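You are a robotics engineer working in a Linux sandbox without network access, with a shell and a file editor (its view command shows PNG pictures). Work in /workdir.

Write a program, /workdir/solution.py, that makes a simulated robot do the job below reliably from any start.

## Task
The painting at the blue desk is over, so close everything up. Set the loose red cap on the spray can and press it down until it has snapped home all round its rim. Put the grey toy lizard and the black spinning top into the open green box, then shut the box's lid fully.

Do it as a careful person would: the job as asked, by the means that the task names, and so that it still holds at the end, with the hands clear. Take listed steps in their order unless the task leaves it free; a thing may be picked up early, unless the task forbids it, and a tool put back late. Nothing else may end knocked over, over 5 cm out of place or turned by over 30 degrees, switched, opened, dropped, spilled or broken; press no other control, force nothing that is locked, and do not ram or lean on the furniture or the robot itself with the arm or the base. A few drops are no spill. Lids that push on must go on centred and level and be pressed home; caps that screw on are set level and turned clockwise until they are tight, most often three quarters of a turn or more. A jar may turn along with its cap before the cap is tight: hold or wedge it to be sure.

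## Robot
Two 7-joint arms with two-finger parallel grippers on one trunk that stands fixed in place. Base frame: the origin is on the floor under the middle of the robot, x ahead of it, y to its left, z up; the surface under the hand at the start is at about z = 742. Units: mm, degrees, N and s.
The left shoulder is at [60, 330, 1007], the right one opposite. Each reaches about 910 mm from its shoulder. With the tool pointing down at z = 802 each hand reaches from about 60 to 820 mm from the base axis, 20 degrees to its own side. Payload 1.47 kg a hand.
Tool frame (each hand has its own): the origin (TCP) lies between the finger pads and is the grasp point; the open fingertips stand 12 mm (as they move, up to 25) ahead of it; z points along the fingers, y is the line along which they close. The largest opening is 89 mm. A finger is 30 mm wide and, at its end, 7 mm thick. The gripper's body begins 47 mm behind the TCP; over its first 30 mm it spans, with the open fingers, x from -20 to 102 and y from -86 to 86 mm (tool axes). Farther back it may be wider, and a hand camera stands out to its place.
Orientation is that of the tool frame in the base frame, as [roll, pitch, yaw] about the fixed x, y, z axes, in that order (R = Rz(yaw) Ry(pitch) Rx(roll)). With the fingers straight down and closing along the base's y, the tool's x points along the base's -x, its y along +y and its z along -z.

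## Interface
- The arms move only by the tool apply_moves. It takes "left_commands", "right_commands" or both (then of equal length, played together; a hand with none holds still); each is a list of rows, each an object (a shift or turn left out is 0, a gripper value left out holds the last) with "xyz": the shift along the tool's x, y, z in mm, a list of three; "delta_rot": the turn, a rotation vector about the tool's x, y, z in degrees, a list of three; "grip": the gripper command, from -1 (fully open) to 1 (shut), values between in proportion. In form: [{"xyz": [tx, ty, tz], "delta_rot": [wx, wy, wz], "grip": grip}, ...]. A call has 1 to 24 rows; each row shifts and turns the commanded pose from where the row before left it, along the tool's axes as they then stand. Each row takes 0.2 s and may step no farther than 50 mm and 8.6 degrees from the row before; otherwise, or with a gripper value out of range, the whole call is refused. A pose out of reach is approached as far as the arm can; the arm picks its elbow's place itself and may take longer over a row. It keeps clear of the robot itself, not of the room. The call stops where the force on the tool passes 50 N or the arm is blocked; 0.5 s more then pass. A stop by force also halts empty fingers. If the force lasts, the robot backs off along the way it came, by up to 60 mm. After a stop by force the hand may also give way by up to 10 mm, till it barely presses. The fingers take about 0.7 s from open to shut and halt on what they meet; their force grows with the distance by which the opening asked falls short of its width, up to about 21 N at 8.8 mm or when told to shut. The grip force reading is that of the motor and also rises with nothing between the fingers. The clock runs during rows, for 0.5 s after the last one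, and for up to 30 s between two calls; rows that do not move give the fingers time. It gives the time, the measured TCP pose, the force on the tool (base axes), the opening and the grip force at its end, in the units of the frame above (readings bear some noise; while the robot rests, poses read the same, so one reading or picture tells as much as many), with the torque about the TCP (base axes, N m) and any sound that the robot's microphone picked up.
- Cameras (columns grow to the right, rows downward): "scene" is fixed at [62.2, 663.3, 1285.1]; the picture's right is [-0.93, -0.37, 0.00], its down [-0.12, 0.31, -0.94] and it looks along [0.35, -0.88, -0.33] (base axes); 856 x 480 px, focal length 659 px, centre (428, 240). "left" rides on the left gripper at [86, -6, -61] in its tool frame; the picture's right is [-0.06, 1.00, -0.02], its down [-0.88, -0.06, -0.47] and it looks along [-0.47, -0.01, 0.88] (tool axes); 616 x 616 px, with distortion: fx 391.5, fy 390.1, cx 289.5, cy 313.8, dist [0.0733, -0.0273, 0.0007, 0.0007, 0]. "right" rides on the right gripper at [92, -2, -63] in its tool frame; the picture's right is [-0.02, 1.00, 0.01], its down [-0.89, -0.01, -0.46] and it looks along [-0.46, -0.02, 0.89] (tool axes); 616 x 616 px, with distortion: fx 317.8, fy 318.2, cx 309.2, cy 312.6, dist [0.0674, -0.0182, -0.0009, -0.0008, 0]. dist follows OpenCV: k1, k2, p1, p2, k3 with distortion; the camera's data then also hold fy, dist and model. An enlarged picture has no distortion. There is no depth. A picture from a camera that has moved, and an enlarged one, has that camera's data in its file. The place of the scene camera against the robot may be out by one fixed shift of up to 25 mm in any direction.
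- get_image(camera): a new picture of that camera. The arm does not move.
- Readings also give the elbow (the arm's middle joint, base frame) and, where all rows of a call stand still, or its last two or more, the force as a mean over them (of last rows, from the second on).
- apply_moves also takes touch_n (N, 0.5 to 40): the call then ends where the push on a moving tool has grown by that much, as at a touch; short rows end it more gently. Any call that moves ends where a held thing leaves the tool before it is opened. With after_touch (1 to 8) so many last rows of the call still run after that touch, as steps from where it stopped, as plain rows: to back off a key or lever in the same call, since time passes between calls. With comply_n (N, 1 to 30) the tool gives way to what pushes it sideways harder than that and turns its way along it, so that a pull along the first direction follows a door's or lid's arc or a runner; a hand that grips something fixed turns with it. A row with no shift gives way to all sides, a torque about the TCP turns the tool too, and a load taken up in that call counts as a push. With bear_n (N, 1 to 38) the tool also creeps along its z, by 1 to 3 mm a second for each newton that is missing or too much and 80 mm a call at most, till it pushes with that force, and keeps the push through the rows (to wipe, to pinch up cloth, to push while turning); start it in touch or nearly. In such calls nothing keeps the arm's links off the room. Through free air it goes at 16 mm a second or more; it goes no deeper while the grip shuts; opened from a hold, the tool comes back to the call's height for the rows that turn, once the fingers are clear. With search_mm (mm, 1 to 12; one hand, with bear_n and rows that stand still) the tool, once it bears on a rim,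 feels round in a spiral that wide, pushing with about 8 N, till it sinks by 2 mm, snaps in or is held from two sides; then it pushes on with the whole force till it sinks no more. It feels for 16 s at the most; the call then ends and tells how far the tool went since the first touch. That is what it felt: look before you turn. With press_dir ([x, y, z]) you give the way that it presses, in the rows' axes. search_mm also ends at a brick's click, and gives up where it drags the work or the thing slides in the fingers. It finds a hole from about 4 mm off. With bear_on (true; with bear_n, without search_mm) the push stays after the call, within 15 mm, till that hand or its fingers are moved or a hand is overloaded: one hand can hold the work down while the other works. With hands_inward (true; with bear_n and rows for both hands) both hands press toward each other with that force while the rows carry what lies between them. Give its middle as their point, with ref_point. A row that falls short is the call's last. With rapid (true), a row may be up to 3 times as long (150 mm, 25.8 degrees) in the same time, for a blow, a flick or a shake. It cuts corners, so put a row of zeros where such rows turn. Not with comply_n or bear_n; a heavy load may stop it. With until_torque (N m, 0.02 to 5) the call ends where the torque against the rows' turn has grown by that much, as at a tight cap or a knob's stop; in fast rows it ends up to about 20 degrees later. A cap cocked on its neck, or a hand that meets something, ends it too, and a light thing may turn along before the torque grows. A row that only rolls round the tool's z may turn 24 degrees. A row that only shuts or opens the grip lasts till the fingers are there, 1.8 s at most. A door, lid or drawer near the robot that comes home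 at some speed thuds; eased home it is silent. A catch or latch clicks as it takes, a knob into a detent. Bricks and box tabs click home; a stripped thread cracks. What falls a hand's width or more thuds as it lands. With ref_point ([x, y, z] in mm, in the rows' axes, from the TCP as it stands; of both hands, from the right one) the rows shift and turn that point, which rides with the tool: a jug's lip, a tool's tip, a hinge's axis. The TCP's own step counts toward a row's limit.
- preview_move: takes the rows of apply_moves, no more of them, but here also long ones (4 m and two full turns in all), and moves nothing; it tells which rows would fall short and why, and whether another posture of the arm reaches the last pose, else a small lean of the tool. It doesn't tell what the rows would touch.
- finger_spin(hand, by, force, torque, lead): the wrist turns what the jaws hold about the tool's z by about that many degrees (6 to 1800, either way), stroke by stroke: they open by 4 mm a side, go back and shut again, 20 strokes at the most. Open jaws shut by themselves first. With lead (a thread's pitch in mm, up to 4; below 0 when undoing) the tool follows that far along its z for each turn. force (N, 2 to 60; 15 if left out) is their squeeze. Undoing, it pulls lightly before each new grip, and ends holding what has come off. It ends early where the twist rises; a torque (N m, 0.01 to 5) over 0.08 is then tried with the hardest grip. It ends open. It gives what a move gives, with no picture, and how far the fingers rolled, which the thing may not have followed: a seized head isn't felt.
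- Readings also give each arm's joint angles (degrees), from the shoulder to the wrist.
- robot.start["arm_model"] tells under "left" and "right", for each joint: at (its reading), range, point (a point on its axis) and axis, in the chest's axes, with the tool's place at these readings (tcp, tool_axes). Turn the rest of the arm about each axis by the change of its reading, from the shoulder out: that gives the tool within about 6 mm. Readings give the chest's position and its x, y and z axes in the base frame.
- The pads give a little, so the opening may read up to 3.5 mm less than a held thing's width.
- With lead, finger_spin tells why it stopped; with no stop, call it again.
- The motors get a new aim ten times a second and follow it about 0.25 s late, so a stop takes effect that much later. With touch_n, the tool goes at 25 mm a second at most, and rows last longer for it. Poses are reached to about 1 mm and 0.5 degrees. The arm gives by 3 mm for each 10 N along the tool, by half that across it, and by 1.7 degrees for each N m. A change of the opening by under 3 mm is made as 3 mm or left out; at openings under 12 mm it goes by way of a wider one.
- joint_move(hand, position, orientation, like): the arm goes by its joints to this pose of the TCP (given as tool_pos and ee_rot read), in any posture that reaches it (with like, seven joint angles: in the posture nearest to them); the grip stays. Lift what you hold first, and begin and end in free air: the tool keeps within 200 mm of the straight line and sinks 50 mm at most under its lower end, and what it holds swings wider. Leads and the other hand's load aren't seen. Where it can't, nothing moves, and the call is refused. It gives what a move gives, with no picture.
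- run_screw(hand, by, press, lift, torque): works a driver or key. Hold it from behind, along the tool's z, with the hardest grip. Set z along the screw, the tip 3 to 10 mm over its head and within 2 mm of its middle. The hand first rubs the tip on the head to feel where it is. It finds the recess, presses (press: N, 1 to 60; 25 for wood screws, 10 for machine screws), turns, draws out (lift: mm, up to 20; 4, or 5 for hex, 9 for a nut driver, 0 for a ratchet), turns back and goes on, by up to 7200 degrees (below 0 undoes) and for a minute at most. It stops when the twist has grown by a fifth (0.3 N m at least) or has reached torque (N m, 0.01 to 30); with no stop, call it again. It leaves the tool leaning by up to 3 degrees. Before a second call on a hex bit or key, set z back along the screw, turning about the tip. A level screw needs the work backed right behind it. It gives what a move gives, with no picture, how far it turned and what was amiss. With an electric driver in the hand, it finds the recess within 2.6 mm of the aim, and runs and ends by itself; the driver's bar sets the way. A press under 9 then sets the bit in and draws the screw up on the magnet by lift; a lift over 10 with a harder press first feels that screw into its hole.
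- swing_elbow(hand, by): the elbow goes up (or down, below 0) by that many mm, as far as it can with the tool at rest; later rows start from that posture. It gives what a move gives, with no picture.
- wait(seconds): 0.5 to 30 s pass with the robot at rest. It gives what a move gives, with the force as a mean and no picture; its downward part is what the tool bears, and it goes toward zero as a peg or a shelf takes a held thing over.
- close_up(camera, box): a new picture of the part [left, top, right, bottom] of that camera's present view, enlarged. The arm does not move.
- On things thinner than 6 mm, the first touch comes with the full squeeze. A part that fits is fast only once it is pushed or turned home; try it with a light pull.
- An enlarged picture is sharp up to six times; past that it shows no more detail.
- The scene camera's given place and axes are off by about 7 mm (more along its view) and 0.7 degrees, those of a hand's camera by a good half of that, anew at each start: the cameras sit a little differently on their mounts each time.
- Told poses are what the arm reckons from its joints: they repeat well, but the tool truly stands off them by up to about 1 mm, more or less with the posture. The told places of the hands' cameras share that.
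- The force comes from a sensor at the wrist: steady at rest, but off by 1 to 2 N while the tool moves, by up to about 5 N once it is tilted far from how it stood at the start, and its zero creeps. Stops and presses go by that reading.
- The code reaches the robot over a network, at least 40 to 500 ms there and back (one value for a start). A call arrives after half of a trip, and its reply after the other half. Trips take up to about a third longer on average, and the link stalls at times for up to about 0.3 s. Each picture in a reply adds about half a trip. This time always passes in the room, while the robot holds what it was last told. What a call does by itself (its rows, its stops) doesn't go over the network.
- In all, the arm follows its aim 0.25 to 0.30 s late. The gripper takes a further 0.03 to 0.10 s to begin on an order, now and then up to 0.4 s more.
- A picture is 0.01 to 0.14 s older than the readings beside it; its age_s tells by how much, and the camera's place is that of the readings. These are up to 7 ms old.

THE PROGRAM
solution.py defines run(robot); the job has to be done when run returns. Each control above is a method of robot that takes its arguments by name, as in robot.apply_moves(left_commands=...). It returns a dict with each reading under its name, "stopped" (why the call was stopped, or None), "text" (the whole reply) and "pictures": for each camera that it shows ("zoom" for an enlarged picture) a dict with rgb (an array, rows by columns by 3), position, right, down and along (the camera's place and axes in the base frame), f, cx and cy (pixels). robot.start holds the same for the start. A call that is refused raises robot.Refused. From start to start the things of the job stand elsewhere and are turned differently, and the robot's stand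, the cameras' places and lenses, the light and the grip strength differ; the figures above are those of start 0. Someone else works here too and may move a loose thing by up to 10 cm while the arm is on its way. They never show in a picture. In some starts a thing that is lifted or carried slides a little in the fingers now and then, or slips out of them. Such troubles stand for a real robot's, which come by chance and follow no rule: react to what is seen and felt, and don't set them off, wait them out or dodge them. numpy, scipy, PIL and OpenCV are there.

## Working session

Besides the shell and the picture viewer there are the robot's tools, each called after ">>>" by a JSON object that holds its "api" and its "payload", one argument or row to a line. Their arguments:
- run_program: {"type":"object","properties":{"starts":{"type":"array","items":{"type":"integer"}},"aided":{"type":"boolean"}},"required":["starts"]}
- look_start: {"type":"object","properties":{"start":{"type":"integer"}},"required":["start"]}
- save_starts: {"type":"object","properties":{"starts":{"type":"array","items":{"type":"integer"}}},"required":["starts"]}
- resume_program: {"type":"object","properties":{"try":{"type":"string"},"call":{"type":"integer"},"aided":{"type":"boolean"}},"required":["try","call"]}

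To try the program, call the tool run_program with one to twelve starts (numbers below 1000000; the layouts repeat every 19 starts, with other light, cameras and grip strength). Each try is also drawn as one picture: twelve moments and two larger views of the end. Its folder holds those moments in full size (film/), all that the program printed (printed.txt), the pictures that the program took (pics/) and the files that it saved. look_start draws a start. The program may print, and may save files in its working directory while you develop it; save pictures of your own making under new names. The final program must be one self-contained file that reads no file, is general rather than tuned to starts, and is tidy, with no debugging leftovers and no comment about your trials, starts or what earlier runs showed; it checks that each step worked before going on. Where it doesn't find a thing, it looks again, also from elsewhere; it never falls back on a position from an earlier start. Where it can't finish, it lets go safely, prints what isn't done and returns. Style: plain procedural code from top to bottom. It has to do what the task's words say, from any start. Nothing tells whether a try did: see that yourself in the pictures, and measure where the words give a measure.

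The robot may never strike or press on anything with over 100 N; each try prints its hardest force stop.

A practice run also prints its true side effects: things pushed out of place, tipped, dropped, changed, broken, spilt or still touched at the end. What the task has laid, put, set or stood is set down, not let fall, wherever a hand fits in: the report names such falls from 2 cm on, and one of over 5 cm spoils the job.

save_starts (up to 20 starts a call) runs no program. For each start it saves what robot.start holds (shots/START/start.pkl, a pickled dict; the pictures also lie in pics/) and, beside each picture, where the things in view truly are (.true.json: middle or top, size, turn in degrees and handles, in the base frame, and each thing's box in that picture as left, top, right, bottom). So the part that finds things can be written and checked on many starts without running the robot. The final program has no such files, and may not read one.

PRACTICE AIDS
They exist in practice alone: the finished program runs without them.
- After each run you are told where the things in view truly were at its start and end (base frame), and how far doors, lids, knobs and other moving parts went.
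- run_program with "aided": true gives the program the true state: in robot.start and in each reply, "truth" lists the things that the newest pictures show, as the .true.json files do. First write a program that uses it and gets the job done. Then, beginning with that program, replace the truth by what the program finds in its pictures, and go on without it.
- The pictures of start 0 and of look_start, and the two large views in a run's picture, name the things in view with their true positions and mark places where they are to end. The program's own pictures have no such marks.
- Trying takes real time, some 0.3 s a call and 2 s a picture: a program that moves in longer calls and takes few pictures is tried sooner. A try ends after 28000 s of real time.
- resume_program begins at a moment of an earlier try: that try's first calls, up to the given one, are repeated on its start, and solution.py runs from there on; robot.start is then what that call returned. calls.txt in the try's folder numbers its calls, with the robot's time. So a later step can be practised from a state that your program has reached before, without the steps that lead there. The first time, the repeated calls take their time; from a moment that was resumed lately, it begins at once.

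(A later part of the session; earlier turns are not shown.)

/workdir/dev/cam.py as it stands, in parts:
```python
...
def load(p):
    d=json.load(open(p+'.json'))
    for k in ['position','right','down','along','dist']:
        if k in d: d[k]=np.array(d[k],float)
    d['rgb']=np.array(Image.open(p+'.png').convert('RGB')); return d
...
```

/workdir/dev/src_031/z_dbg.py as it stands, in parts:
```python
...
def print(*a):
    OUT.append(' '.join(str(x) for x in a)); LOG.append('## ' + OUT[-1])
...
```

>>> {"api": "run_program", "payload": {
  "starts": [60,61,62,63,64,65,66,67,68,69]
}}

```text
start 60: the program ran to its end; ended at 643 s after 355 calls; force stops 0; side effects: none; picture: runs/032_start60/film.png
truly, at the start (base frame, mm): spray can middle [386.0, 51.0, 828.0], turned -16.0 degrees; toy lizard middle [690.0, -372.0, 746.0], turned -81.0 degrees; green parts box inside top [383.0, -106.0, 744.0], turned -94.0 degrees; spinning top middle [653.0, -213.0, 767.0], turned 104.0 degrees; green parts box lid middle [436.0, -110.0, 922.0], turned to 112.0 degrees (shut 0.0, open 112.0); spool feeder lid middle [643.0, 87.0, 933.0], turned to -0.0 degrees (shut 0.0, open 72.0); green parts box middle [380.0, -105.0, 802.0], turned -94.0 degrees; lid middle [416.0, 156.0, 766.0], turned -49.0 degrees; filament spool middle [652.0, 133.0, 863.0], turned 3.0 degrees; filament spool middle [657.0, 45.0, 863.0], turned 3.0 degrees; filament spool middle [647.0, 220.0, 863.0], turned -178.0 degrees; gantry lead middle [462.0, 321.0, 820.0]
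truly, at the end (base frame, mm): spray can middle [388.0, 49.0, 828.0], turned -16.0 degrees; green parts box inside top [385.0, -106.0, 744.0], turned -94.0 degrees; spinning top middle [385.0, -137.0, 767.0], turned 49.0 degrees; green parts box lid middle [385.0, -106.0, 849.0], turned to -0.0 degrees (shut 0.0, open 112.0); lid middle [388.0, 49.0, 911.0], turned -108.0 degrees; green parts box middle [382.0, -105.0, 802.0], turned -94.0 degrees; spool feeder dry button middle [511.0, -117.0, 775.0], slid to -0.0 (shut 0.0, open 3.0); gantry lead middle [462.0, 321.0, 820.0]; open printer preheat button middle [338.0, 334.0, 766.0], slid to -0.0 (shut 0.0, open 3.0); open printer stop button middle [337.0, 362.0, 766.0], slid to -0.0 (shut 0.0, open 3.0); filament spool middle [662.0, -43.0, 863.0], turned 3.0 degrees; spool feeder lid middle [643.0, 87.0, 933.0], turned to -0.0 degrees (shut 0.0, open 72.0); filament spool middle [657.0, 45.0, 863.0], turned 3.0 degrees; filament spool middle [647.0, 220.0, 863.0], turned -178.0 degrees; spool feeder middle [643.0, 79.0, 804.0], turned -87.0 degrees; filament spool middle [652.0, 133.0, 863.0], turned 3.0 degrees
truly, parts that move: green parts box lid turns from 0 (shut) to 112 (open) degrees: 112 at the start, -0 to 112 on the way, -0 at the end; spool feeder lid turns from 0 (shut) to 72 (open) degrees: -0 at the start, -0 to -0 on the way, -0 at the end; open printer preheat button slides from 0 (shut) to 3 (open) mm: -0 at the start, -0 to -0 on the way, -0 at the end; spool feeder dry button slides from 0 (shut) to 3 (open) mm: -0 at the start, -0 to -0 on the way, -0 at the end; open printer power switch turns from 0 (shut) to 50 (open) degrees: 50 at the start, 50 to 50 on the way, 50 at the end; open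 printer gantry slides from -112 (shut) to 100 (open) mm: -0 at the start, -0 to -0 on the way, -0 at the end; open printer stop button slides from 0 (shut) to 3 (open) mm: -0 at the start, -0 to -0 on the way, -0 at the end; open printer start button slides from 0 (shut) to 3 (open) mm: -0 at the start, -0 to -0 on the way, -0 at the end
cap_the_can: what was held has slipped from the fingers
Done: the can is capped, both toys are in the box, and its lid is shut.

start 61: the program ran to its end; ended at 537 s after 334 calls; force stops 0; side effects: green box tipped; green box was pushed out of place; picture: runs/032_start61/film.png
truly, at the start (base frame, mm): spray can middle [438.0, -42.0, 834.0], turned -89.0 degrees; toy lizard middle [633.0, -499.0, 756.0], turned -94.0 degrees; green parts box inside top [379.0, -169.0, 754.0], turned -102.0 degrees; spinning top middle [641.0, -340.0, 777.0], turned 159.0 degrees; green parts box lid middle [430.0, -179.0, 929.0], turned to 112.0 degrees (shut 0.0, open 112.0); spool feeder lid middle [667.0, -38.0, 943.0], turned to -0.0 degrees (shut 0.0, open 72.0); model tower middle [511.0, -537.0, 783.0], turned -96.0 degrees; spool feeder dry button middle [502.0, -217.0, 785.0], slid to -0.0 (shut 0.0, open 3.0); lid middle [391.0, 81.0, 775.0], turned -124.0 degrees; green parts box middle [376.0, -168.0, 811.0], turned -102.0 degrees; toy lizard middle [559.0, -466.0, 756.0], turned -36.0 degrees; filament spool middle [683.0, 5.0, 873.0], turned -6.0 degrees; gantry lead middle [528.0, 222.0, 830.0]; filament spool middle [673.0, -82.0, 873.0], turned -6.0 degrees; model tree middle [548.0, -589.0, 787.0], turned -56.0 degrees; model tower middle [502.0, -631.0, 783.0], turned -16.0 degrees
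truly, at the end (base frame, mm): spray can middle [440.0, -44.0, 834.0], turned -90.0 degrees; toy lizard middle [378.0, -374.0, 756.0], turned -140.0 degrees; green parts box inside top [389.0, -200.0, 831.0], turned 146.0 degrees; spinning top middle [641.0, -340.0, 777.0], turned 159.0 degrees; green parts box lid middle [494.0, -349.0, 831.0], turned to 112.0 degrees (shut 0.0, open 112.0); lid middle [440.0, -44.0, 913.0], turned -63.0 degrees; green parts box middle [405.0, -254.0, 831.0], turned 146.0 degrees; filament spool middle [664.0, -170.0, 873.0], turned -6.0 degrees; spool feeder dry button middle [502.0, -217.0, 785.0], slid to -0.0 (shut 0.0, open 3.0); spool feeder lid middle [667.0, -38.0, 943.0], turned to -0.0 degrees (shut 0.0, open 72.0); filament spool middle [673.0, -82.0, 873.0], turned -6.0 degrees; open printer stop button middle [410.0, 284.0, 776.0], slid to -0.0 (shut 0.0, open 3.0); open printer preheat button middle [407.0, 256.0, 776.0], slid to -0.0 (shut 0.0, open 3.0); gantry lead middle [528.0, 222.0, 830.0]; filament spool middle [683.0, 5.0, 873.0], turned -6.0 degrees; spool feeder middle [665.0, -46.0, 814.0], turned -96.0 degrees
truly, parts that move: green parts box lid turns from 0 (shut) to 112 (open) degrees: 112 at the start, 112 to 112 on the way, 112 at the end; spool feeder lid turns from 0 (shut) to 72 (open) degrees: -0 at the start, -0 to -0 on the way, -0 at the end; spool feeder dry button slides from 0 (shut) to 3 (open) mm: -0 at the start, -0 to -0 on the way, -0 at the end; open printer preheat button slides from 0 (shut) to 3 (open) mm: -0 at the start, -0 to -0 on the way, -0 at the end; open printer stop button slides from 0 (shut) to 3 (open) mm: -0 at the start, -0 to -0 on the way, -0 at the end; open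 printer start button slides from 0 (shut) to 3 (open) mm: -0 at the start, -0 to -0 on the way, -0 at the end; open printer gantry slides from -112 (shut) to 100 (open) mm: -0 at the start, -0 to -0 on the way, -0 at the end; open printer power switch turns from 0 (shut) to 50 (open) degrees: 50 at the start, 50 to 50 on the way, 50 at the end
stow: the box is not where it should be
stow: the box is not found
stow: the box is not found
stow: the box is not found
stow: the box is not found
stow: the box is not found
stow: the box is not found
stow: the box is not found
stow: the box is not found
stow: the box is not found
Not done: putting the grey lizard into the box; putting the spinning top into the box; shutting the box

start 62: the program ran to its end; ended at 651 s after 421 calls; force stops 0; side effects: green box was pushed out of place; picture: runs/032_start62/film.png
truly, at the start (base frame, mm): spray can middle [315.0, 62.0, 834.0], turned -139.0 degrees; toy lizard middle [640.0, -454.0, 748.0], turned -77.0 degrees; green parts box inside top [379.0, -124.0, 746.0], turned -104.0 degrees; spinning top middle [629.0, -319.0, 769.0], turned -18.0 degrees; green parts box lid middle [425.0, -136.0, 922.0], turned to 106.7 degrees (shut 0.0, open 112.0); spool feeder lid middle [675.0, -7.0, 935.0], turned to -0.0 degrees (shut 0.0, open 72.0); green parts box middle [376.0, -124.0, 803.0], turned -104.0 degrees; lid middle [481.0, 130.0, 769.0], turned -55.0 degrees; spool feeder dry button middle [508.0, -184.0, 777.0], slid to -0.0 (shut 0.0, open 3.0); gantry lead middle [538.0, 255.0, 822.0]; filament spool middle [691.0, 36.0, 865.0], turned -7.0 degrees; filament spool middle [681.0, -51.0, 865.0], turned -7.0 degrees; filament spool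 middle [702.0, 124.0, 865.0], turned 172.0 degrees; filament spool middle [670.0, -138.0, 865.0], turned -7.0 degrees
truly, at the end (base frame, mm): spray can middle [314.0, 61.0, 834.0], turned -140.0 degrees; green parts box lid middle [396.0, -59.0, 849.0], turned to -0.0 degrees (shut 0.0, open 112.0); lid middle [314.0, 61.0, 920.0], turned -102.0 degrees; green parts box middle [394.0, -60.0, 803.0], turned -76.0 degrees; spool feeder dry button middle [508.0, -184.0, 777.0], slid to -0.0 (shut 0.0, open 3.0); spool feeder lid middle [675.0, -7.0, 935.0], turned to -0.0 degrees (shut 0.0, open 72.0); open printer preheat button middle [418.0, 290.0, 768.0], slid to -0.0 (shut 0.0, open 3.0); open printer stop button middle [421.0, 318.0, 768.0], slid to -0.0 (shut 0.0, open 3.0); open printer start button middle [425.0, 345.0, 768.0], slid to -0.0 (shut 0.0, open 3.0); filament spool middle [670.0, -138.0, 865.0], turned -7.0 degrees; gantry lead middle [538.0, 255.0, 822.0]; filament spool middle [681.0, -51.0, 865.0], turned -7.0 degrees; open printer next file button middle [428.0, 373.0, 768.0], slid to -0.0 (shut 0.0, open 3.0); open printer power switch middle [436.0, 445.0, 779.0], turned to 50.0 degrees (shut 0.0, open 50.0); filament spool middle [691.0, 36.0, 865.0], turned -7.0 degrees; spool feeder middle [673.0, -15.0, 806.0], turned -97.0 degrees
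truly, parts that move: green parts box lid turns from 0 (shut) to 112 (open) degrees: 106.7 at the start, -0 to 106.7 on the way, -0 at the end; spool feeder lid turns from 0 (shut) to 72 (open) degrees: -0 at the start, -0 to -0 on the way, -0 at the end; spool feeder dry button slides from 0 (shut) to 3 (open) mm: -0 at the start, -0 to -0 on the way, -0 at the end; open printer preheat button slides from 0 (shut) to 3 (open) mm: -0 at the start, -0 to -0 on the way, -0 at the end; open printer stop button slides from 0 (shut) to 3 (open) mm: -0 at the start, -0 to -0 on the way, -0 at the end; open printer start button slides from 0 (shut) to 3 (open) mm: -0 at the start, -0 to -0 on the way, -0 at the end; open printer next file button slides from 0 (shut) to 3 (open) mm: -0 at the start, -0 to -0 on the way, -0 at the end; open printer power switch turns from 0 (shut) to 50 (open) degrees: 50 at the start, 50 to 50 on the way, 50 at the end
cap_the_can: what was held has slipped from the fingers
stow: the box is not where it should be
Done: the can is capped, both toys are in the box, and its lid is shut.

start 63: the program ran to its end; ended at 533 s after 341 calls; force stops 0; side effects: none; picture: runs/032_start63/film.png
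truly, at the start (base frame, mm): spray can middle [323.0, 51.0, 846.0], turned -105.0 degrees; toy lizard middle [619.0, -415.0, 756.0], turned -90.0 degrees; green parts box inside top [348.0, -101.0, 754.0], turned -94.0 degrees; spinning top middle [599.0, -280.0, 777.0], turned -20.0 degrees; green parts box lid middle [400.0, -105.0, 930.0], turned to 112.0 degrees (shut 0.0, open 112.0); spool feeder lid middle [627.0, 39.0, 943.0], turned to -0.0 degrees (shut 0.0, open 72.0); green parts box middle [345.0, -101.0, 811.0], turned -94.0 degrees; filament spool middle [641.0, 84.0, 873.0], turned -4.0 degrees; filament spool middle [636.0, -4.0, 873.0], turned -4.0 degrees; lid middle [420.0, 164.0, 778.0], turned -118.0 degrees; filament spool middle [647.0, 171.0, 873.0], turned 175.0 degrees; gantry lead middle [481.0, 291.0, 830.0]
truly, at the end (base frame, mm): spray can middle [323.0, 50.0, 846.0], turned -105.0 degrees; green parts box inside top [349.0, -88.0, 754.0], turned -95.0 degrees; spinning top middle [440.0, -289.0, 769.0], turned -39.0 degrees; green parts box lid middle [401.0, -92.0, 930.0], turned to 111.9 degrees (shut 0.0, open 112.0); model tower middle [486.0, -452.0, 783.0], turned -111.0 degrees; toy lizard middle [538.0, -392.0, 756.0], turned -34.0 degrees; brass nozzle middle [594.0, -338.0, 758.0], turned -89.0 degrees; nozzle tray middle [598.0, -312.0, 764.0], turned -99.0 degrees; model tree middle [508.0, -513.0, 787.0], turned -71.0 degrees; black tray middle [488.0, -506.0, 776.0], turned -111.0 degrees; spool feeder dry button middle [470.0, -146.0, 785.0], slid to -0.0 (shut 0.0, open 3.0); lid middle [323.0, 50.0, 936.0], turned -156.0 degrees; gantry lead middle [481.0, 291.0, 830.0]; model tower middle [452.0, -546.0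, 783.0], turned -31.0 degrees; open printer preheat button middle [355.0, 322.0, 776.0], slid to -0.0 (shut 0.0, open 3.0); filament spool middle [630.0, -92.0, 873.0], turned -4.0 degrees
truly, parts that move: green parts box lid turns from 0 (shut) to 112 (open) degrees: 112 at the start, 111.9 to 112 on the way, 111.9 at the end; spool feeder lid turns from 0 (shut) to 72 (open) degrees: -0 at the start, -0 to -0 on the way, -0 at the end; open printer preheat button slides from 0 (shut) to 3 (open) mm: -0 at the start, -0 to -0 on the way, -0 at the end; spool feeder dry button slides from 0 (shut) to 3 (open) mm: -0 at the start, -0 to -0 on the way, -0 at the end; open printer stop button slides from 0 (shut) to 3 (open) mm: -0 at the start, -0 to -0 on the way, -0 at the end; open printer start button slides from 0 (shut) to 3 (open) mm: -0 at the start, -0 to -0 on the way, -0 at the end; open printer next file button slides from 0 (shut) to 3 (open) mm: -0 at the start, -0 to -0 on the way, -0 at the end; open printer power switch turns from 0 (shut) to 50 (open) degrees: 50 at the start, 50 to 50 on the way, 50 at the end
cap_the_can: what was held has slipped from the fingers
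stow: what was held has slipped from the fingers
stow: stopped in row 4 (right hand): the arm was blocked (forearm on something outside); the commanded pose is now the measured one
back_off: stopped in row 1 (right hand): the arm was blocked (forearm on something outside); the commanded pose is now the measured one
back_off: stopped in row 1 (right hand): the arm was blocked (forearm on something outside); the commanded pose is now the measured one
Not done: putting the spinning top into the box; shutting the box

start 64: the program ran to its end; ended at 538 s after 319 calls; force stops 0; side effects: none; picture: runs/032_start64/film.png
truly, at the start (base frame, mm): spray can middle [330.0, 59.0, 833.0], turned -126.0 degrees; toy lizard middle [673.0, -389.0, 744.0], turned -82.0 degrees; green parts box inside top [375.0, -120.0, 742.0], turned -86.0 degrees; spinning top middle [670.0, -246.0, 765.0], turned 36.0 degrees; green parts box lid middle [425.0, -117.0, 914.0], turned to 112.0 degrees (shut 0.0, open 112.0); spool feeder lid middle [638.0, 55.0, 931.0], turned to -0.0 degrees (shut 0.0, open 72.0); lid middle [402.0, 131.0, 766.0], turned -147.0 degrees; spool feeder dry button middle [502.0, -147.0, 774.0], slid to -0.0 (shut 0.0, open 3.0); filament spool middle [648.0, 100.0, 862.0], turned 2.0 degrees; green parts box middle [372.0, -120.0, 798.0], turned -86.0 degrees; filament spool middle [651.0, 12.0, 862.0], turned 2.0 degrees; gantry lead middle [462.0, 292.0, 819.0]; filament spool middle [644.0, 188.0, 862.0], turned -179.0 degrees; filament spool middle [654.0, -76.0, 862.0], turned 2.0 degrees; spool feeder middle [637.0, 47.0, 803.0], turned -88.0 degrees; model tower middle [558.0, -459.0, 772.0], turned -88.0 degrees
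truly, at the end (base frame, mm): spray can middle [331.0, 58.0, 833.0], turned -126.0 degrees; green parts box inside top [376.0, -120.0, 743.0], turned -86.0 degrees; green parts box lid middle [376.0, -120.0, 843.0], turned to -0.0 degrees (shut 0.0, open 112.0); lid middle [331.0, 58.0, 921.0], turned -144.0 degrees; green parts box middle [374.0, -120.0, 798.0], turned -86.0 degrees; spool feeder dry button middle [502.0, -147.0, 774.0], slid to -0.0 (shut 0.0, open 3.0); gantry lead middle [462.0, 292.0, 819.0]; open printer preheat button middle [338.0, 307.0, 765.0], slid to -0.0 (shut 0.0, open 3.0); open printer stop button middle [337.0, 335.0, 765.0], slid to -0.0 (shut 0.0, open 3.0); open printer start button middle [336.0, 363.0, 765.0], slid to -0.0 (shut 0.0, open 3.0); open printer next file button middle [335.0, 391.0, 765.0], slid to -0.0 (shut 0.0, open 3.0); filament spool middle [654.0, -76.0, 862.0], turned 2.0 degrees; spool feeder lid middle [638.0, 55.0, 931.0], turned to -0.0 degrees (shut 0.0, open 72.0); open printer gantry middle [562.0, 530.0, 987.0], slid to -0.0 (shut -112.0, open 100.0); filament tube middle [550.0, 544.0, 1164.0]; open printer power switch middle [332.0, 463.0, 775.0], turned to 50.0 degrees (shut 0.0, open 50.0)
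truly, parts that move: green parts box lid turns from 0 (shut) to 112 (open) degrees: 112 at the start, -0 to 112 on the way, -0 at the end; spool feeder lid turns from 0 (shut) to 72 (open) degrees: -0 at the start, -0 to -0 on the way, -0 at the end; spool feeder dry button slides from 0 (shut) to 3 (open) mm: -0 at the start, -0 to -0 on the way, -0 at the end; open printer preheat button slides from 0 (shut) to 3 (open) mm: -0 at the start, -0 to -0 on the way, -0 at the end; open printer stop button slides from 0 (shut) to 3 (open) mm: -0 at the start, -0 to -0 on the way, -0 at the end; open printer start button slides from 0 (shut) to 3 (open) mm: -0 at the start, -0 to -0 on the way, -0 at the end; open printer next file button slides from 0 (shut) to 3 (open) mm: -0 at the start, -0 to -0 on the way, -0 at the end; open printer gantry slides from -112 (shut) to 100 (open) mm: -0 at the start, -0 to -0 on the way, -0 at the end
Done: the can is capped, both toys are in the box, and its lid is shut.

start 65: the program ran to its end; ended at 556 s after 308 calls; force stops 0; side effects: none; picture: runs/032_start65/film.png
truly, at the start (base frame, mm): spray can middle [303.0, 176.0, 835.0], turned -156.0 degrees; toy lizard middle [676.0, -391.0, 749.0], turned -78.0 degrees; green parts box inside top [376.0, -120.0, 747.0], turned -98.0 degrees; spinning top middle [625.0, -255.0, 770.0], turned -106.0 degrees; green parts box lid middle [417.0, -126.0, 915.0], turned to 103.1 degrees (shut 0.0, open 112.0); spool feeder lid middle [637.0, 57.0, 936.0], turned to -0.0 degrees (shut 0.0, open 72.0); filament spool middle [653.0, -74.0, 866.0], turned 2.0 degrees; lid middle [389.0, 127.0, 770.0], turned -132.0 degrees; filament spool middle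 [647.0, 102.0, 866.0], turned 2.0 degrees; spool feeder dry button middle [500.0, -145.0, 778.0], slid to -0.0 (shut 0.0, open 3.0); gantry lead middle [469.0, 288.0, 823.0]; filament spool middle [650.0, 14.0, 866.0], turned 2.0 degrees; filament spool middle [643.0, 190.0, 866.0], turned -179.0 degrees; green parts box middle [374.0, -120.0, 802.0], turned -98.0 degrees
truly, at the end (base frame, mm): spray can middle [304.0, 176.0, 835.0], turned -157.0 degrees; green parts box inside top [376.0, -120.0, 747.0], turned -98.0 degrees; green parts box lid middle [376.0, -120.0, 846.0], turned to -0.0 degrees (shut 0.0, open 112.0); lid middle [304.0, 176.0, 920.0], turned -132.0 degrees; green parts box middle [374.0, -120.0, 802.0], turned -98.0 degrees; spool feeder dry button middle [500.0, -145.0, 778.0], slid to -0.0 (shut 0.0, open 3.0); gantry lead middle [469.0, 288.0, 823.0]; open printer preheat button middle [337.0, 310.0, 769.0], slid to -0.0 (shut 0.0, open 3.0); open printer stop button middle [336.0, 338.0, 769.0], slid to -0.0 (shut 0.0, open 3.0); open printer start button middle [335.0, 366.0, 769.0], slid to -0.0 (shut 0.0, open 3.0); open printer next file button middle [334.0, 394.0, 769.0], slid to -0.0 (shut 0.0, open 3.0); filament spool middle [653.0, -74.0, 866.0], turned 2.0 degrees; spool feeder lid middle [637.0, 57.0, 936.0], turned to -0.0 degrees (shut 0.0, open 72.0); open printer gantry middle [561.0, 532.0, 992.0], slid to -0.0 (shut -112.0, open 100.0); filament tube middle [550.0, 546.0, 1169.0]; open printer power switch middle [331.0, 466.0, 780.0], turned to 50.0 degrees (shut 0.0, open 50.0)
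truly, parts that move: green parts box lid turns from 0 (shut) to 112 (open) degrees: 103.1 at the start, -0 to 103.1 on the way, -0 at the end; spool feeder lid turns from 0 (shut) to 72 (open) degrees: -0 at the start, -0 to -0 on the way, -0 at the end; spool feeder dry button slides from 0 (shut) to 3 (open) mm: -0 at the start, -0 to -0 on the way, -0 at the end; open printer preheat button slides from 0 (shut) to 3 (open) mm: -0 at the start, -0 to -0 on the way, -0 at the end; open printer power switch turns from 0 (shut) to 50 (open) degrees: 50 at the start, 50 to 50 on the way, 50 at the end; open printer stop button slides from 0 (shut) to 3 (open) mm: -0 at the start, -0 to -0 on the way, -0 at the end; open printer start button slides from 0 (shut) to 3 (open) mm: -0 at the start, -0 to -0 on the way, -0 at the end; open printer next file button slides from 0 (shut) to 3 (open) mm: -0 at the start, -0 to -0 on the way, -0 at the end
Done: the can is capped, both toys are in the box, and its lid is shut.

start 66: the program ran to its end; ended at 484 s after 317 calls; force stops 0; side effects: none; picture: runs/032_start66/film.png
truly, at the start (base frame, mm): spray can middle [339.0, 30.0, 829.0], turned 138.0 degrees; toy lizard middle [673.0, -386.0, 750.0], turned -81.0 degrees; green parts box inside top [364.0, -114.0, 749.0], turned -90.0 degrees; spinning top middle [665.0, -260.0, 771.0], turned -109.0 degrees; green parts box lid middle [409.0, -113.0, 927.0], turned to 103.1 degrees (shut 0.0, open 112.0); spool feeder lid middle [632.0, 59.0, 937.0], turned to -0.0 degrees (shut 0.0, open 72.0); spool feeder dry button middle [501.0, -146.0, 780.0], slid to -0.0 (shut 0.0, open 3.0); green parts box middle [362.0, -114.0, 807.0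], turned -90.0 degrees; filament spool middle [652.0, -71.0, 868.0], turned 4.0 degrees; model tower middle [566.0, -458.0, 778.0], turned -86.0 degrees; filament spool middle [641.0, 105.0, 868.0], turned 4.0 degrees; toy lizard middle [602.0, -380.0, 750.0], turned -26.0 degrees; gantry lead middle [454.0, 289.0, 825.0]; filament spool middle [635.0, 193.0, 868.0], turned -177.0 degrees; lid middle [420.0, 137.0, 769.0], turned -93.0 degrees; filament spool middle [646.0, 17.0, 868.0], turned 4.0 degrees
truly, at the end (base frame, mm): spray can middle [342.0, 27.0, 829.0], turned 140.0 degrees; green parts box inside top [366.0, -113.0, 749.0], turned -90.0 degrees; spinning top middle [370.0, -140.0, 771.0], turned -159.0 degrees; green parts box lid middle [366.0, -113.0, 853.0], turned to -0.0 degrees (shut 0.0, open 112.0); lid middle [342.0, 27.0, 907.0], turned -92.0 degrees; green parts box middle [364.0, -113.0, 807.0], turned -90.0 degrees; gantry lead middle [454.0, 289.0, 825.0]; spool feeder dry button middle [501.0, -146.0, 780.0], slid to -0.0 (shut 0.0, open 3.0); open printer preheat button middle [325.0, 303.0, 771.0], slid to -0.0 (shut 0.0, open 3.0); open printer stop button middle [323.0, 331.0, 771.0], slid to -0.0 (shut 0.0, open 3.0); open printer gantry middle [543.0, 532.0, 993.0], slid to -0.0 (shut -112.0, open 100.0); filament tube middle [530.0, 546.0, 1170.0]; spool feeder lid middle [632.0, 59.0, 937.0], turned to -0.0 degrees (shut 0.0, open 72.0); filament spool middle [652.0, -71.0, 868.0], turned 4.0 degrees; filament spool middle [646.0, 17.0, 868.0], turned 4.0 degrees; filament spool middle [635.0, 193.0, 868.0], turned -177.0 degrees
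truly, parts that move: green parts box lid turns from 0 (shut) to 112 (open) degrees: 103.1 at the start, -0 to 103.1 on the way, -0 at the end; spool feeder lid turns from 0 (shut) to 72 (open) degrees: -0 at the start, -0 to -0 on the way, -0 at the end; spool feeder dry button slides from 0 (shut) to 3 (open) mm: -0 at the start, -0 to -0 on the way, -0 at the end; open printer preheat button slides from 0 (shut) to 3 (open) mm: -0 at the start, -0 to -0 on the way, -0 at the end; open printer stop button slides from 0 (shut) to 3 (open) mm: -0 at the start, -0 to -0 on the way, -0 at the end; open printer gantry slides from -112 (shut) to 100 (open) mm: -0 at the start, -0 to -0 on the way, -0 at the end; open printer power switch turns from 0 (shut) to 50 (open) degrees: 50 at the start, 50 to 50 on the way, 50 at the end; open printer start button slides from 0 (shut) to 3 (open) mm: -0 at the start, -0 to -0 on the way, -0 at the end
Done: the can is capped, both toys are in the box, and its lid is shut.

start 67: the program ran to its end; ended at 716 s after 431 calls; force stops 0; side effects: none; picture: runs/032_start67/film.png
truly, at the start (base frame, mm): spray can middle [305.0, 105.0, 834.0], turned -165.0 degrees; toy lizard middle [669.0, -357.0, 756.0], turned -76.0 degrees; green parts box inside top [364.0, -88.0, 755.0], turned -80.0 degrees; spinning top middle [631.0, -231.0, 777.0], turned -75.0 degrees; green parts box lid middle [414.0, -79.0, 934.0], turned to 109.0 degrees (shut 0.0, open 112.0); spool feeder lid middle [621.0, 94.0, 943.0], turned to -0.0 degrees (shut 0.0, open 72.0); filament spool middle [629.0, 139.0, 874.0], turned 4.0 degrees; filament spool middle [635.0, 52.0, 874.0], turned 4.0 degrees; lid middle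 [345.0, 201.0, 775.0], turned -105.0 degrees; green parts box middle [362.0, -88.0, 813.0], turned -80.0 degrees; filament spool middle [622.0, 227.0, 874.0], turned -177.0 degrees; filament spool middle [641.0, -36.0, 874.0], turned 4.0 degrees; gantry lead middle [436.0, 325.0, 831.0]; spool feeder middle [620.0, 86.0, 815.0], turned -86.0 degrees; open printer preheat button middle [312.0, 336.0, 777.0], slid to -0.0 (shut 0.0, open 3.0)
truly, at the end (base frame, mm): spray can middle [306.0, 104.0, 834.0], turned -164.0 degrees; green parts box inside top [365.0, -88.0, 755.0], turned -80.0 degrees; green parts box lid middle [365.0, -88.0, 860.0], turned to -0.0 degrees (shut 0.0, open 112.0); lid middle [306.0, 104.0, 912.0], turned -98.0 degrees; green parts box middle [362.0, -88.0, 813.0], turned -80.0 degrees; gantry lead middle [436.0, 325.0, 831.0]; spool feeder dry button middle [491.0, -112.0, 786.0], slid to -0.0 (shut 0.0, open 3.0); open printer preheat button middle [312.0, 336.0, 777.0], slid to -0.0 (shut 0.0, open 3.0); open printer stop button middle [310.0, 364.0, 777.0], slid to -0.0 (shut 0.0, open 3.0); open printer start button middle [308.0, 392.0, 777.0], slid to -0.0 (shut 0.0, open 3.0); open printer next file button middle [306.0, 420.0, 777.0], slid to -0.0 (shut 0.0, open 3.0); filament spool middle [641.0, -36.0, 874.0], turned 4.0 degrees; spool feeder lid middle [621.0, 94.0, 943.0], turned to -0.0 degrees (shut 0.0, open 72.0); filament spool middle [635.0, 52.0, 874.0], turned 4.0 degrees; open printer power switch middle [300.0, 491.0, 787.0], turned to 50.0 degrees (shut 0.0, open 50.0); filament spool middle [622.0, 227.0, 874.0], turned -177.0 degrees
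truly, parts that move: green parts box lid turns from 0 (shut) to 112 (open) degrees: 109 at the start, -0 to 109 on the way, -0 at the end; spool feeder lid turns from 0 (shut) to 72 (open) degrees: -0 at the start, -0 to -0 on the way, -0 at the end; open printer preheat button slides from 0 (shut) to 3 (open) mm: -0 at the start, -0 to -0 on the way, -0 at the end; open printer power switch turns from 0 (shut) to 50 (open) degrees: 50 at the start, 50 to 50 on the way, 50 at the end; open printer stop button slides from 0 (shut) to 3 (open) mm: -0 at the start, -0 to -0 on the way, -0 at the end; open printer start button slides from 0 (shut) to 3 (open) mm: -0 at the start, -0 to -0 on the way, -0 at the end; open printer next file button slides from 0 (shut) to 3 (open) mm: -0 at the start, -0 to -0 on the way, -0 at the end; spool feeder dry button slides from 0 (shut) to 3 (open) mm: -0 at the start, -0 to -0 on the way, -0 at the end
stow: what was held has slipped from the fingers
stow: what was held has slipped from the fingers
Done: the can is capped, both toys are in the box, and its lid is shut.

start 68: the program ran to its end; ended at 486 s after 325 calls; force stops 0; side effects: none; picture: runs/032_start68/film.png
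truly, at the start (base frame, mm): spray can middle [466.0, -6.0, 825.0], turned -98.0 degrees; toy lizard middle [635.0, -457.0, 748.0], turned -85.0 degrees; green parts box inside top [368.0, -140.0, 746.0], turned -81.0 degrees; spinning top middle [651.0, -319.0, 769.0], turned -177.0 degrees; green parts box lid middle [420.0, -132.0, 926.0], turned to 112.0 degrees (shut 0.0, open 112.0); spool feeder lid middle [662.0, -18.0, 935.0], turned to -0.0 degrees (shut 0.0, open 72.0); filament spool middle [678.0, 26.0, 865.0], turned -6.0 degrees; filament spool middle [688.0, 113.0, 865.0], turned 173.0 degrees; gantry lead middle [523.0, 243.0, 822.0]; filament spool middle [668.0, -62.0, 865.0], turned -6.0 degrees; lid middle [446.0, 84.0, 766.0], turned -145.0 degrees; filament spool middle [658.0, -149.0, 865.0], turned -6.0 degrees; spool feeder middle [660.0, -26.0, 806.0], turned -96.0 degrees; open printer preheat button middle [403.0, 277.0, 768.0], slid to -0.0 (shut 0.0, open 3.0); filament tube middle [648.0, 480.0, 1168.0]; green parts box middle [365.0, -140.0, 805.0], turned -81.0 degrees
truly, at the end (base frame, mm): spray can middle [467.0, -7.0, 825.0], turned -98.0 degrees; green parts box lid middle [369.0, -140.0, 852.0], turned to -0.0 degrees (shut 0.0, open 112.0); lid middle [467.0, -7.0, 902.0], turned -115.0 degrees; green parts box middle [366.0, -140.0, 805.0], turned -81.0 degrees; spool feeder dry button middle [496.0, -196.0, 777.0], slid to -0.0 (shut 0.0, open 3.0); open printer preheat button middle [403.0, 277.0, 768.0], slid to -0.0 (shut 0.0, open 3.0); gantry lead middle [523.0, 243.0, 822.0]; filament spool middle [658.0, -149.0, 865.0], turned -6.0 degrees; open printer power switch middle [420.0, 432.0, 779.0], turned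 to 50.0 degrees (shut 0.0, open 50.0); spool feeder lid middle [662.0, -18.0, 935.0], turned to -0.0 degrees (shut 0.0, open 72.0); filament spool middle [668.0, -62.0, 865.0], turned -6.0 degrees; filament tube middle [648.0, 480.0, 1168.0]; open printer gantry middle [658.0, 464.0, 991.0], slid to -0.0 (shut -112.0, open 100.0); spool feeder middle [660.0, -26.0, 806.0], turned -96.0 degrees; filament spool middle [678.0, 26.0, 865.0], turned -6.0 degrees; build plate middle [599.0, 498.0, 821.0], turned -96.0 degrees
truly, parts that move: green parts box lid turns from 0 (shut) to 112 (open) degrees: 112 at the start, -0 to 112 on the way, -0 at the end; spool feeder lid turns from 0 (shut) to 72 (open) degrees: -0 at the start, -0 to -0 on the way, -0 at the end; open printer preheat button slides from 0 (shut) to 3 (open) mm: -0 at the start, -0 to -0 on the way, -0 at the end; spool feeder dry button slides from 0 (shut) to 3 (open) mm: -0 at the start, -0 to -0 on the way, -0 at the end; open printer stop button slides from 0 (shut) to 3 (open) mm: -0 at the start, -0 to -0 on the way, -0 at the end; open printer gantry slides from -112 (shut) to 100 (open) mm: -0 at the start, -0 to -0 on the way, -0 at the end; open printer power switch turns from 0 (shut) to 50 (open) degrees: 50 at the start, 50 to 50 on the way, 50 at the end; open printer start button slides from 0 (shut) to 3 (open) mm: -0 at the start, -0 to -0 on the way, -0 at the end
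Done: the can is capped, both toys are in the box, and its lid is shut.

start 69: the program ran to its end; ended at 695 s after 427 calls; force stops 0; side effects: none; picture: runs/032_start69/film.png
truly, at the start (base frame, mm): spray can middle [423.0, 91.0, 838.0], turned 114.0 degrees; toy lizard middle [727.0, -393.0, 749.0], turned -66.0 degrees; green parts box inside top [437.0, -90.0, 747.0], turned -84.0 degrees; spinning top middle [700.0, -243.0, 770.0], turned -47.0 degrees; green parts box lid middle [486.0, -85.0, 914.0], turned to 112.0 degrees (shut 0.0, open 112.0); filament spool middle [719.0, -64.0, 867.0], turned 1.0 degrees; spool feeder dry button middle [564.0, -130.0, 779.0], slid to -0.0 (shut 0.0, open 3.0); green parts box middle [435.0, -90.0, 802.0], turned -84.0 degrees; model tower middle [564.0, -450.0, 777.0], turned -79.0 degrees; nozzle tray middle [704.0, -266.0, 758.0], turned -81.0 degrees; toy lizard middle [651.0, -370.0, 749.0], turned -29.0 degrees; brass nozzle middle [708.0, -292.0, 752.0], turned -71.0 degrees; spool feeder lid middle [707.0, 67.0, 936.0], turned to -0.0 degrees (shut 0.0, open 72.0); lid middle [474.0, 212.0, 771.0], turned -84.0 degrees; filament spool middle [718.0, 24.0, 867.0], turned 1.0 degrees; gantry lead middle [537.0, 309.0, 824.0]
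truly, at the end (base frame, mm): spray can middle [425.0, 91.0, 838.0], turned 113.0 degrees; green parts box inside top [438.0, -89.0, 748.0], turned -84.0 degrees; green parts box lid middle [438.0, -89.0, 845.0], turned to -0.0 degrees (shut 0.0, open 112.0); lid middle [425.0, 91.0, 925.0], turned -85.0 degrees; green parts box middle [435.0, -90.0, 802.0], turned -84.0 degrees; spool feeder dry button middle [564.0, -130.0, 779.0], slid to -0.0 (shut 0.0, open 3.0); open printer preheat button middle [413.0, 328.0, 770.0], slid to -0.0 (shut 0.0, open 3.0); open printer stop button middle [413.0, 356.0, 770.0], slid to -0.0 (shut 0.0, open 3.0); gantry lead middle [537.0, 309.0, 824.0]; open printer start button middle [413.0, 384.0, 770.0], slid to -0.0 (shut 0.0, open 3.0); filament spool middle [719.0, -64.0, 867.0], turned 1.0 degrees; spool feeder lid middle [707.0, 67.0, 936.0], turned to -0.0 degrees (shut 0.0, open 72.0); open printer next file button middle [412.0, 412.0, 770.0], slid to -0.0 (shut 0.0, open 3.0); filament spool middle [718.0, 24.0, 867.0], turned 1.0 degrees; open printer power switch middle [411.0, 484.0, 780.0], turned to 50.0 degrees (shut 0.0, open 50.0); spool feeder middle [705.0, 59.0, 808.0], turned -89.0 degrees
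truly, parts that move: green parts box lid turns from 0 (shut) to 112 (open) degrees: 112 at the start, -0 to 112 on the way, -0 at the end; spool feeder dry button slides from 0 (shut) to 3 (open) mm: -0 at the start, -0 to -0 on the way, -0 at the end; spool feeder lid turns from 0 (shut) to 72 (open) degrees: -0 at the start, -0 to -0 on the way, -0 at the end; open printer preheat button slides from 0 (shut) to 3 (open) mm: -0 at the start, -0 to -0 on the way, -0 at the end; open printer stop button slides from 0 (shut) to 3 (open) mm: -0 at the start, -0 to -0 on the way, -0 at the end; open printer start button slides from 0 (shut) to 3 (open) mm: -0 at the start, -0 to -0 on the way, -0 at the end; open printer next file button slides from 0 (shut) to 3 (open) mm: -0 at the start, -0 to -0 on the way, -0 at the end; open printer gantry slides from -112 (shut) to 100 (open) mm: -0 at the start, -0 to -0 on the way, -0 at the end
stow: so wide a grip does not fit into the box: the toy has to be taken anew
stow: what was held has slipped from the fingers
Done: the can is capped, both toys are in the box, and its lid is shut.
```

```bash
cd /workdir/runs/032_start61 && ls . film; head -c 1500 calls.txt; echo; wc calls.txt; ls pics | grep png | tr '\n' ' '
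```

```text
.:
calls.txt
film
film.png
pics
printed.txt
solution.py

film:
00_0s.png
01_25s.png
02_62s.png
03_89s.png
04_114s.png
05_143s.png
06_180s.png
07_226s.png
08_280s.png
09_349s.png
10_437s.png
11_537s.png
1 1.5 s swing_elbow
2 4.8 s apply_moves
3 6.8 s apply_moves
4 7.9 s apply_moves
5 9.4 s wait
6 9.7 s get_image
7 11.6 s apply_moves
8 13.1 s wait
9 13.5 s get_image
10 15.2 s apply_moves
11 16.6 s wait
12 16.9 s get_image
13 19.3 s apply_moves
14 20.8 s wait
15 21.1 s get_image
16 23.4 s apply_moves
17 25.0 s wait
18 25.4 s get_image
19 27.6 s apply_moves
20 29.1 s wait
21 29.4 s get_image
22 41.1 s apply_moves
23 46.2 s apply_moves
24 48.4 s apply_moves
25 55.0 s apply_moves
26 56.5 s wait
27 56.9 s get_image
28 61.5 s apply_moves
29 63.0 s wait
30 63.4 s get_image
31 66.0 s apply_moves
32 70.0 s apply_moves
33 71.5 s wait
34 71.8 s get_image
35 74.7 s apply_moves
36 76.7 s apply_moves
37 80.6 s apply_moves
38 82.2 s wait
39 82.5 s get_image
40 84.2 s apply_moves
41 88.7 s apply_moves
42 90.2 s apply_moves
43 91.6 s apply_moves
44 93.0 s apply_moves
45 94.5 s apply_moves
46 95.9 s apply_moves
47 97.4 s apply_moves
48 99.4 s apply_moves
49 101.5 s apply_moves
50 103.5 s apply_moves
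51 105.0 s wait
52 105.3 s get_image
53 107.3 s apply_moves
54 108.5 s apply_moves
55 111.3 s apply_moves
56 112.8 s apply_moves
57 114.3 s apply_moves
58 115.7 s apply_moves
59 117.2 s apply_moves
60 118.6 s apply_moves
61 120.1 s apply_moves
62 121.5 s apply_moves
63 122.9 s apply_moves
64 124.3 s apply_moves
65 125.8 s apply_moves
66 127.2 s apply_moves
67 128.6 s apply_moves
68 130.1 s apply_moves
69 131.5 s apply_moves
70 133.5 s apply_moves
71 134.5 s apply_moves
72 135.6 s apply_moves
73 138
 334 1336 7323 calls.txt
000_left.png 000_right.png 000_scene.png 007_left.png 011_left.png 014_left.png 018_left.png 022_left.png 025_left.png 034_left.png 038_left.png 043_left.png 050_left.png 066_left.png 176_left.png 184_right.png 187_right.png 191_right.png 194_right.png 197_right.png 200_right.png 206_right.png 210_right.png 213_right.png 217_right.png 223_right.png 226_right.png 229_right.png 232_right.png 235_right.png 239_right.png 247_right.png 250_right.png 257_right.png 264_right.png 274_right.png 277_right.png 280_right.png 286_right.png 289_right.png 292_right.png 298_right.png 302_right.png 305_right.png 310_right.png 313_right.png 316_right.png 323_right.png 326_right.png 329_right.png 334_right.png 337_right.png 341_right.png 346_right.png 349_right.png 352_right.png 358_right.png 362_right.png 365_right.png 370_right.png 373_right.png 376_right.png 
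```

View /workdir/runs/032_start61/film.png

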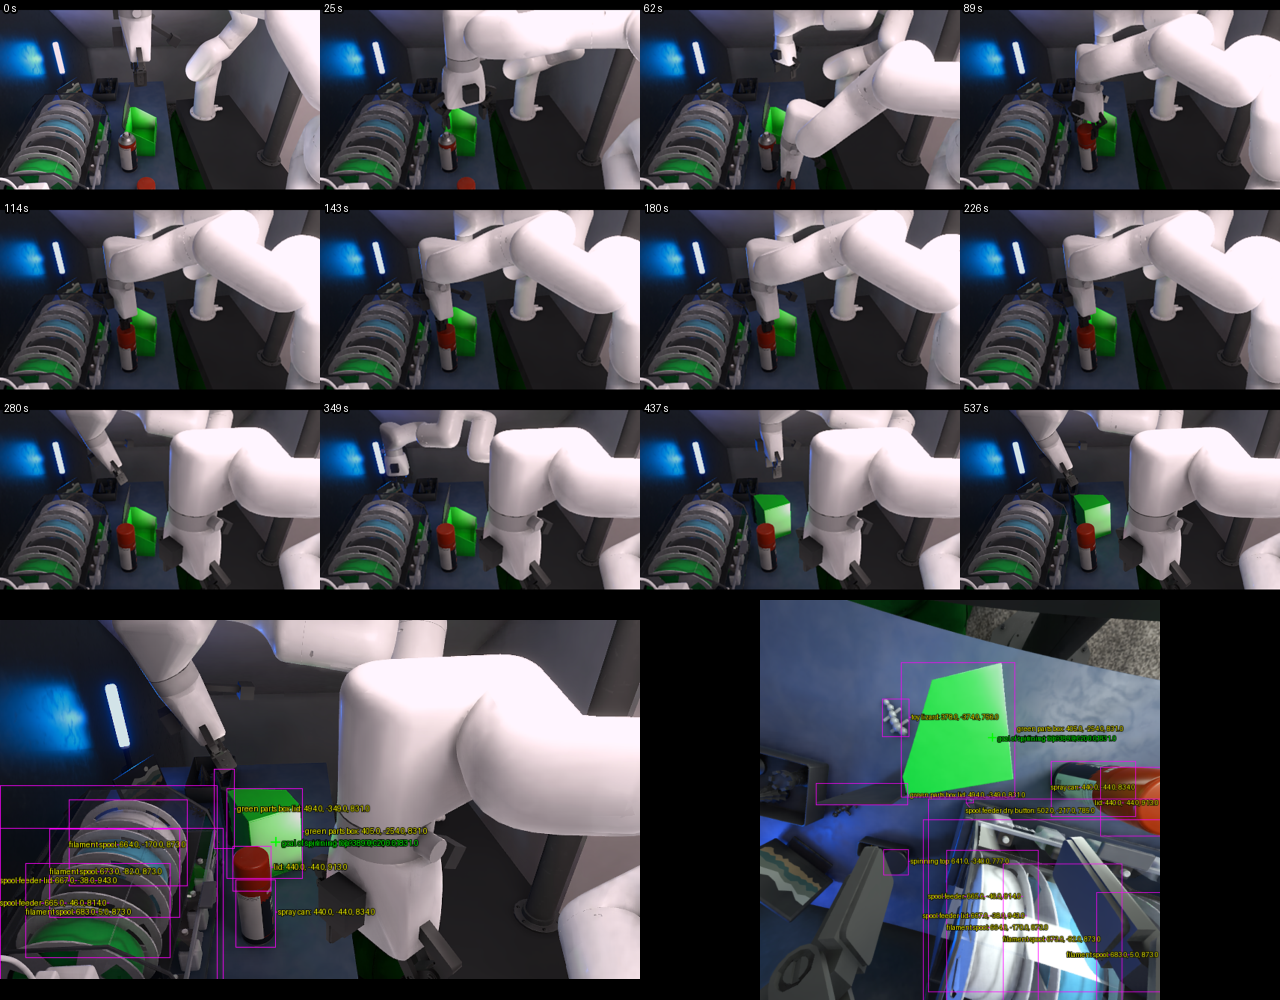

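```bash
cd /workdir && bash build.sh z_dbg.py && python - <<'E'
import json,glob
for s,ids in ((61,(247,250,257,264,274)),):
    for i in ids:
        d=json.load(open(f'runs/032_start{s}/pics/{i:03d}_right.json')); print(i,{k:d[k] for k in ('position','along')})
E
python - <<'E'
from PIL import Image
a=[Image.open(f'/workdir/runs/032_start61/pics/{i}_right.png') for i in (257,264)]
im=Image.new('RGB',(1232,616)); [im.paste(x,(616*k,0)) for k,x in enumerate(a)]; im.save('/tmp/a.png')
E
```

```text
1253 ../solution.py
247 {'position': [632.2, -565.7, 948.0], 'along': [0.0586, 0.5683, -0.8208]}
250 {'position': [631.1, -566.1, 887.2], 'along': [0.0633, 0.5678, -0.8208]}
257 {'position': [633.9, -565.4, 842.0], 'along': [0.0587, 0.5678, -0.8211]}
264 {'position': [256.8, -188.4, 905.5], 'along': [0.8758, 0.1584, -0.456]}
274 {'position': [307.9, -252.8, 1117.3], 'along': [0.2964, 0.488, -0.821]}
```

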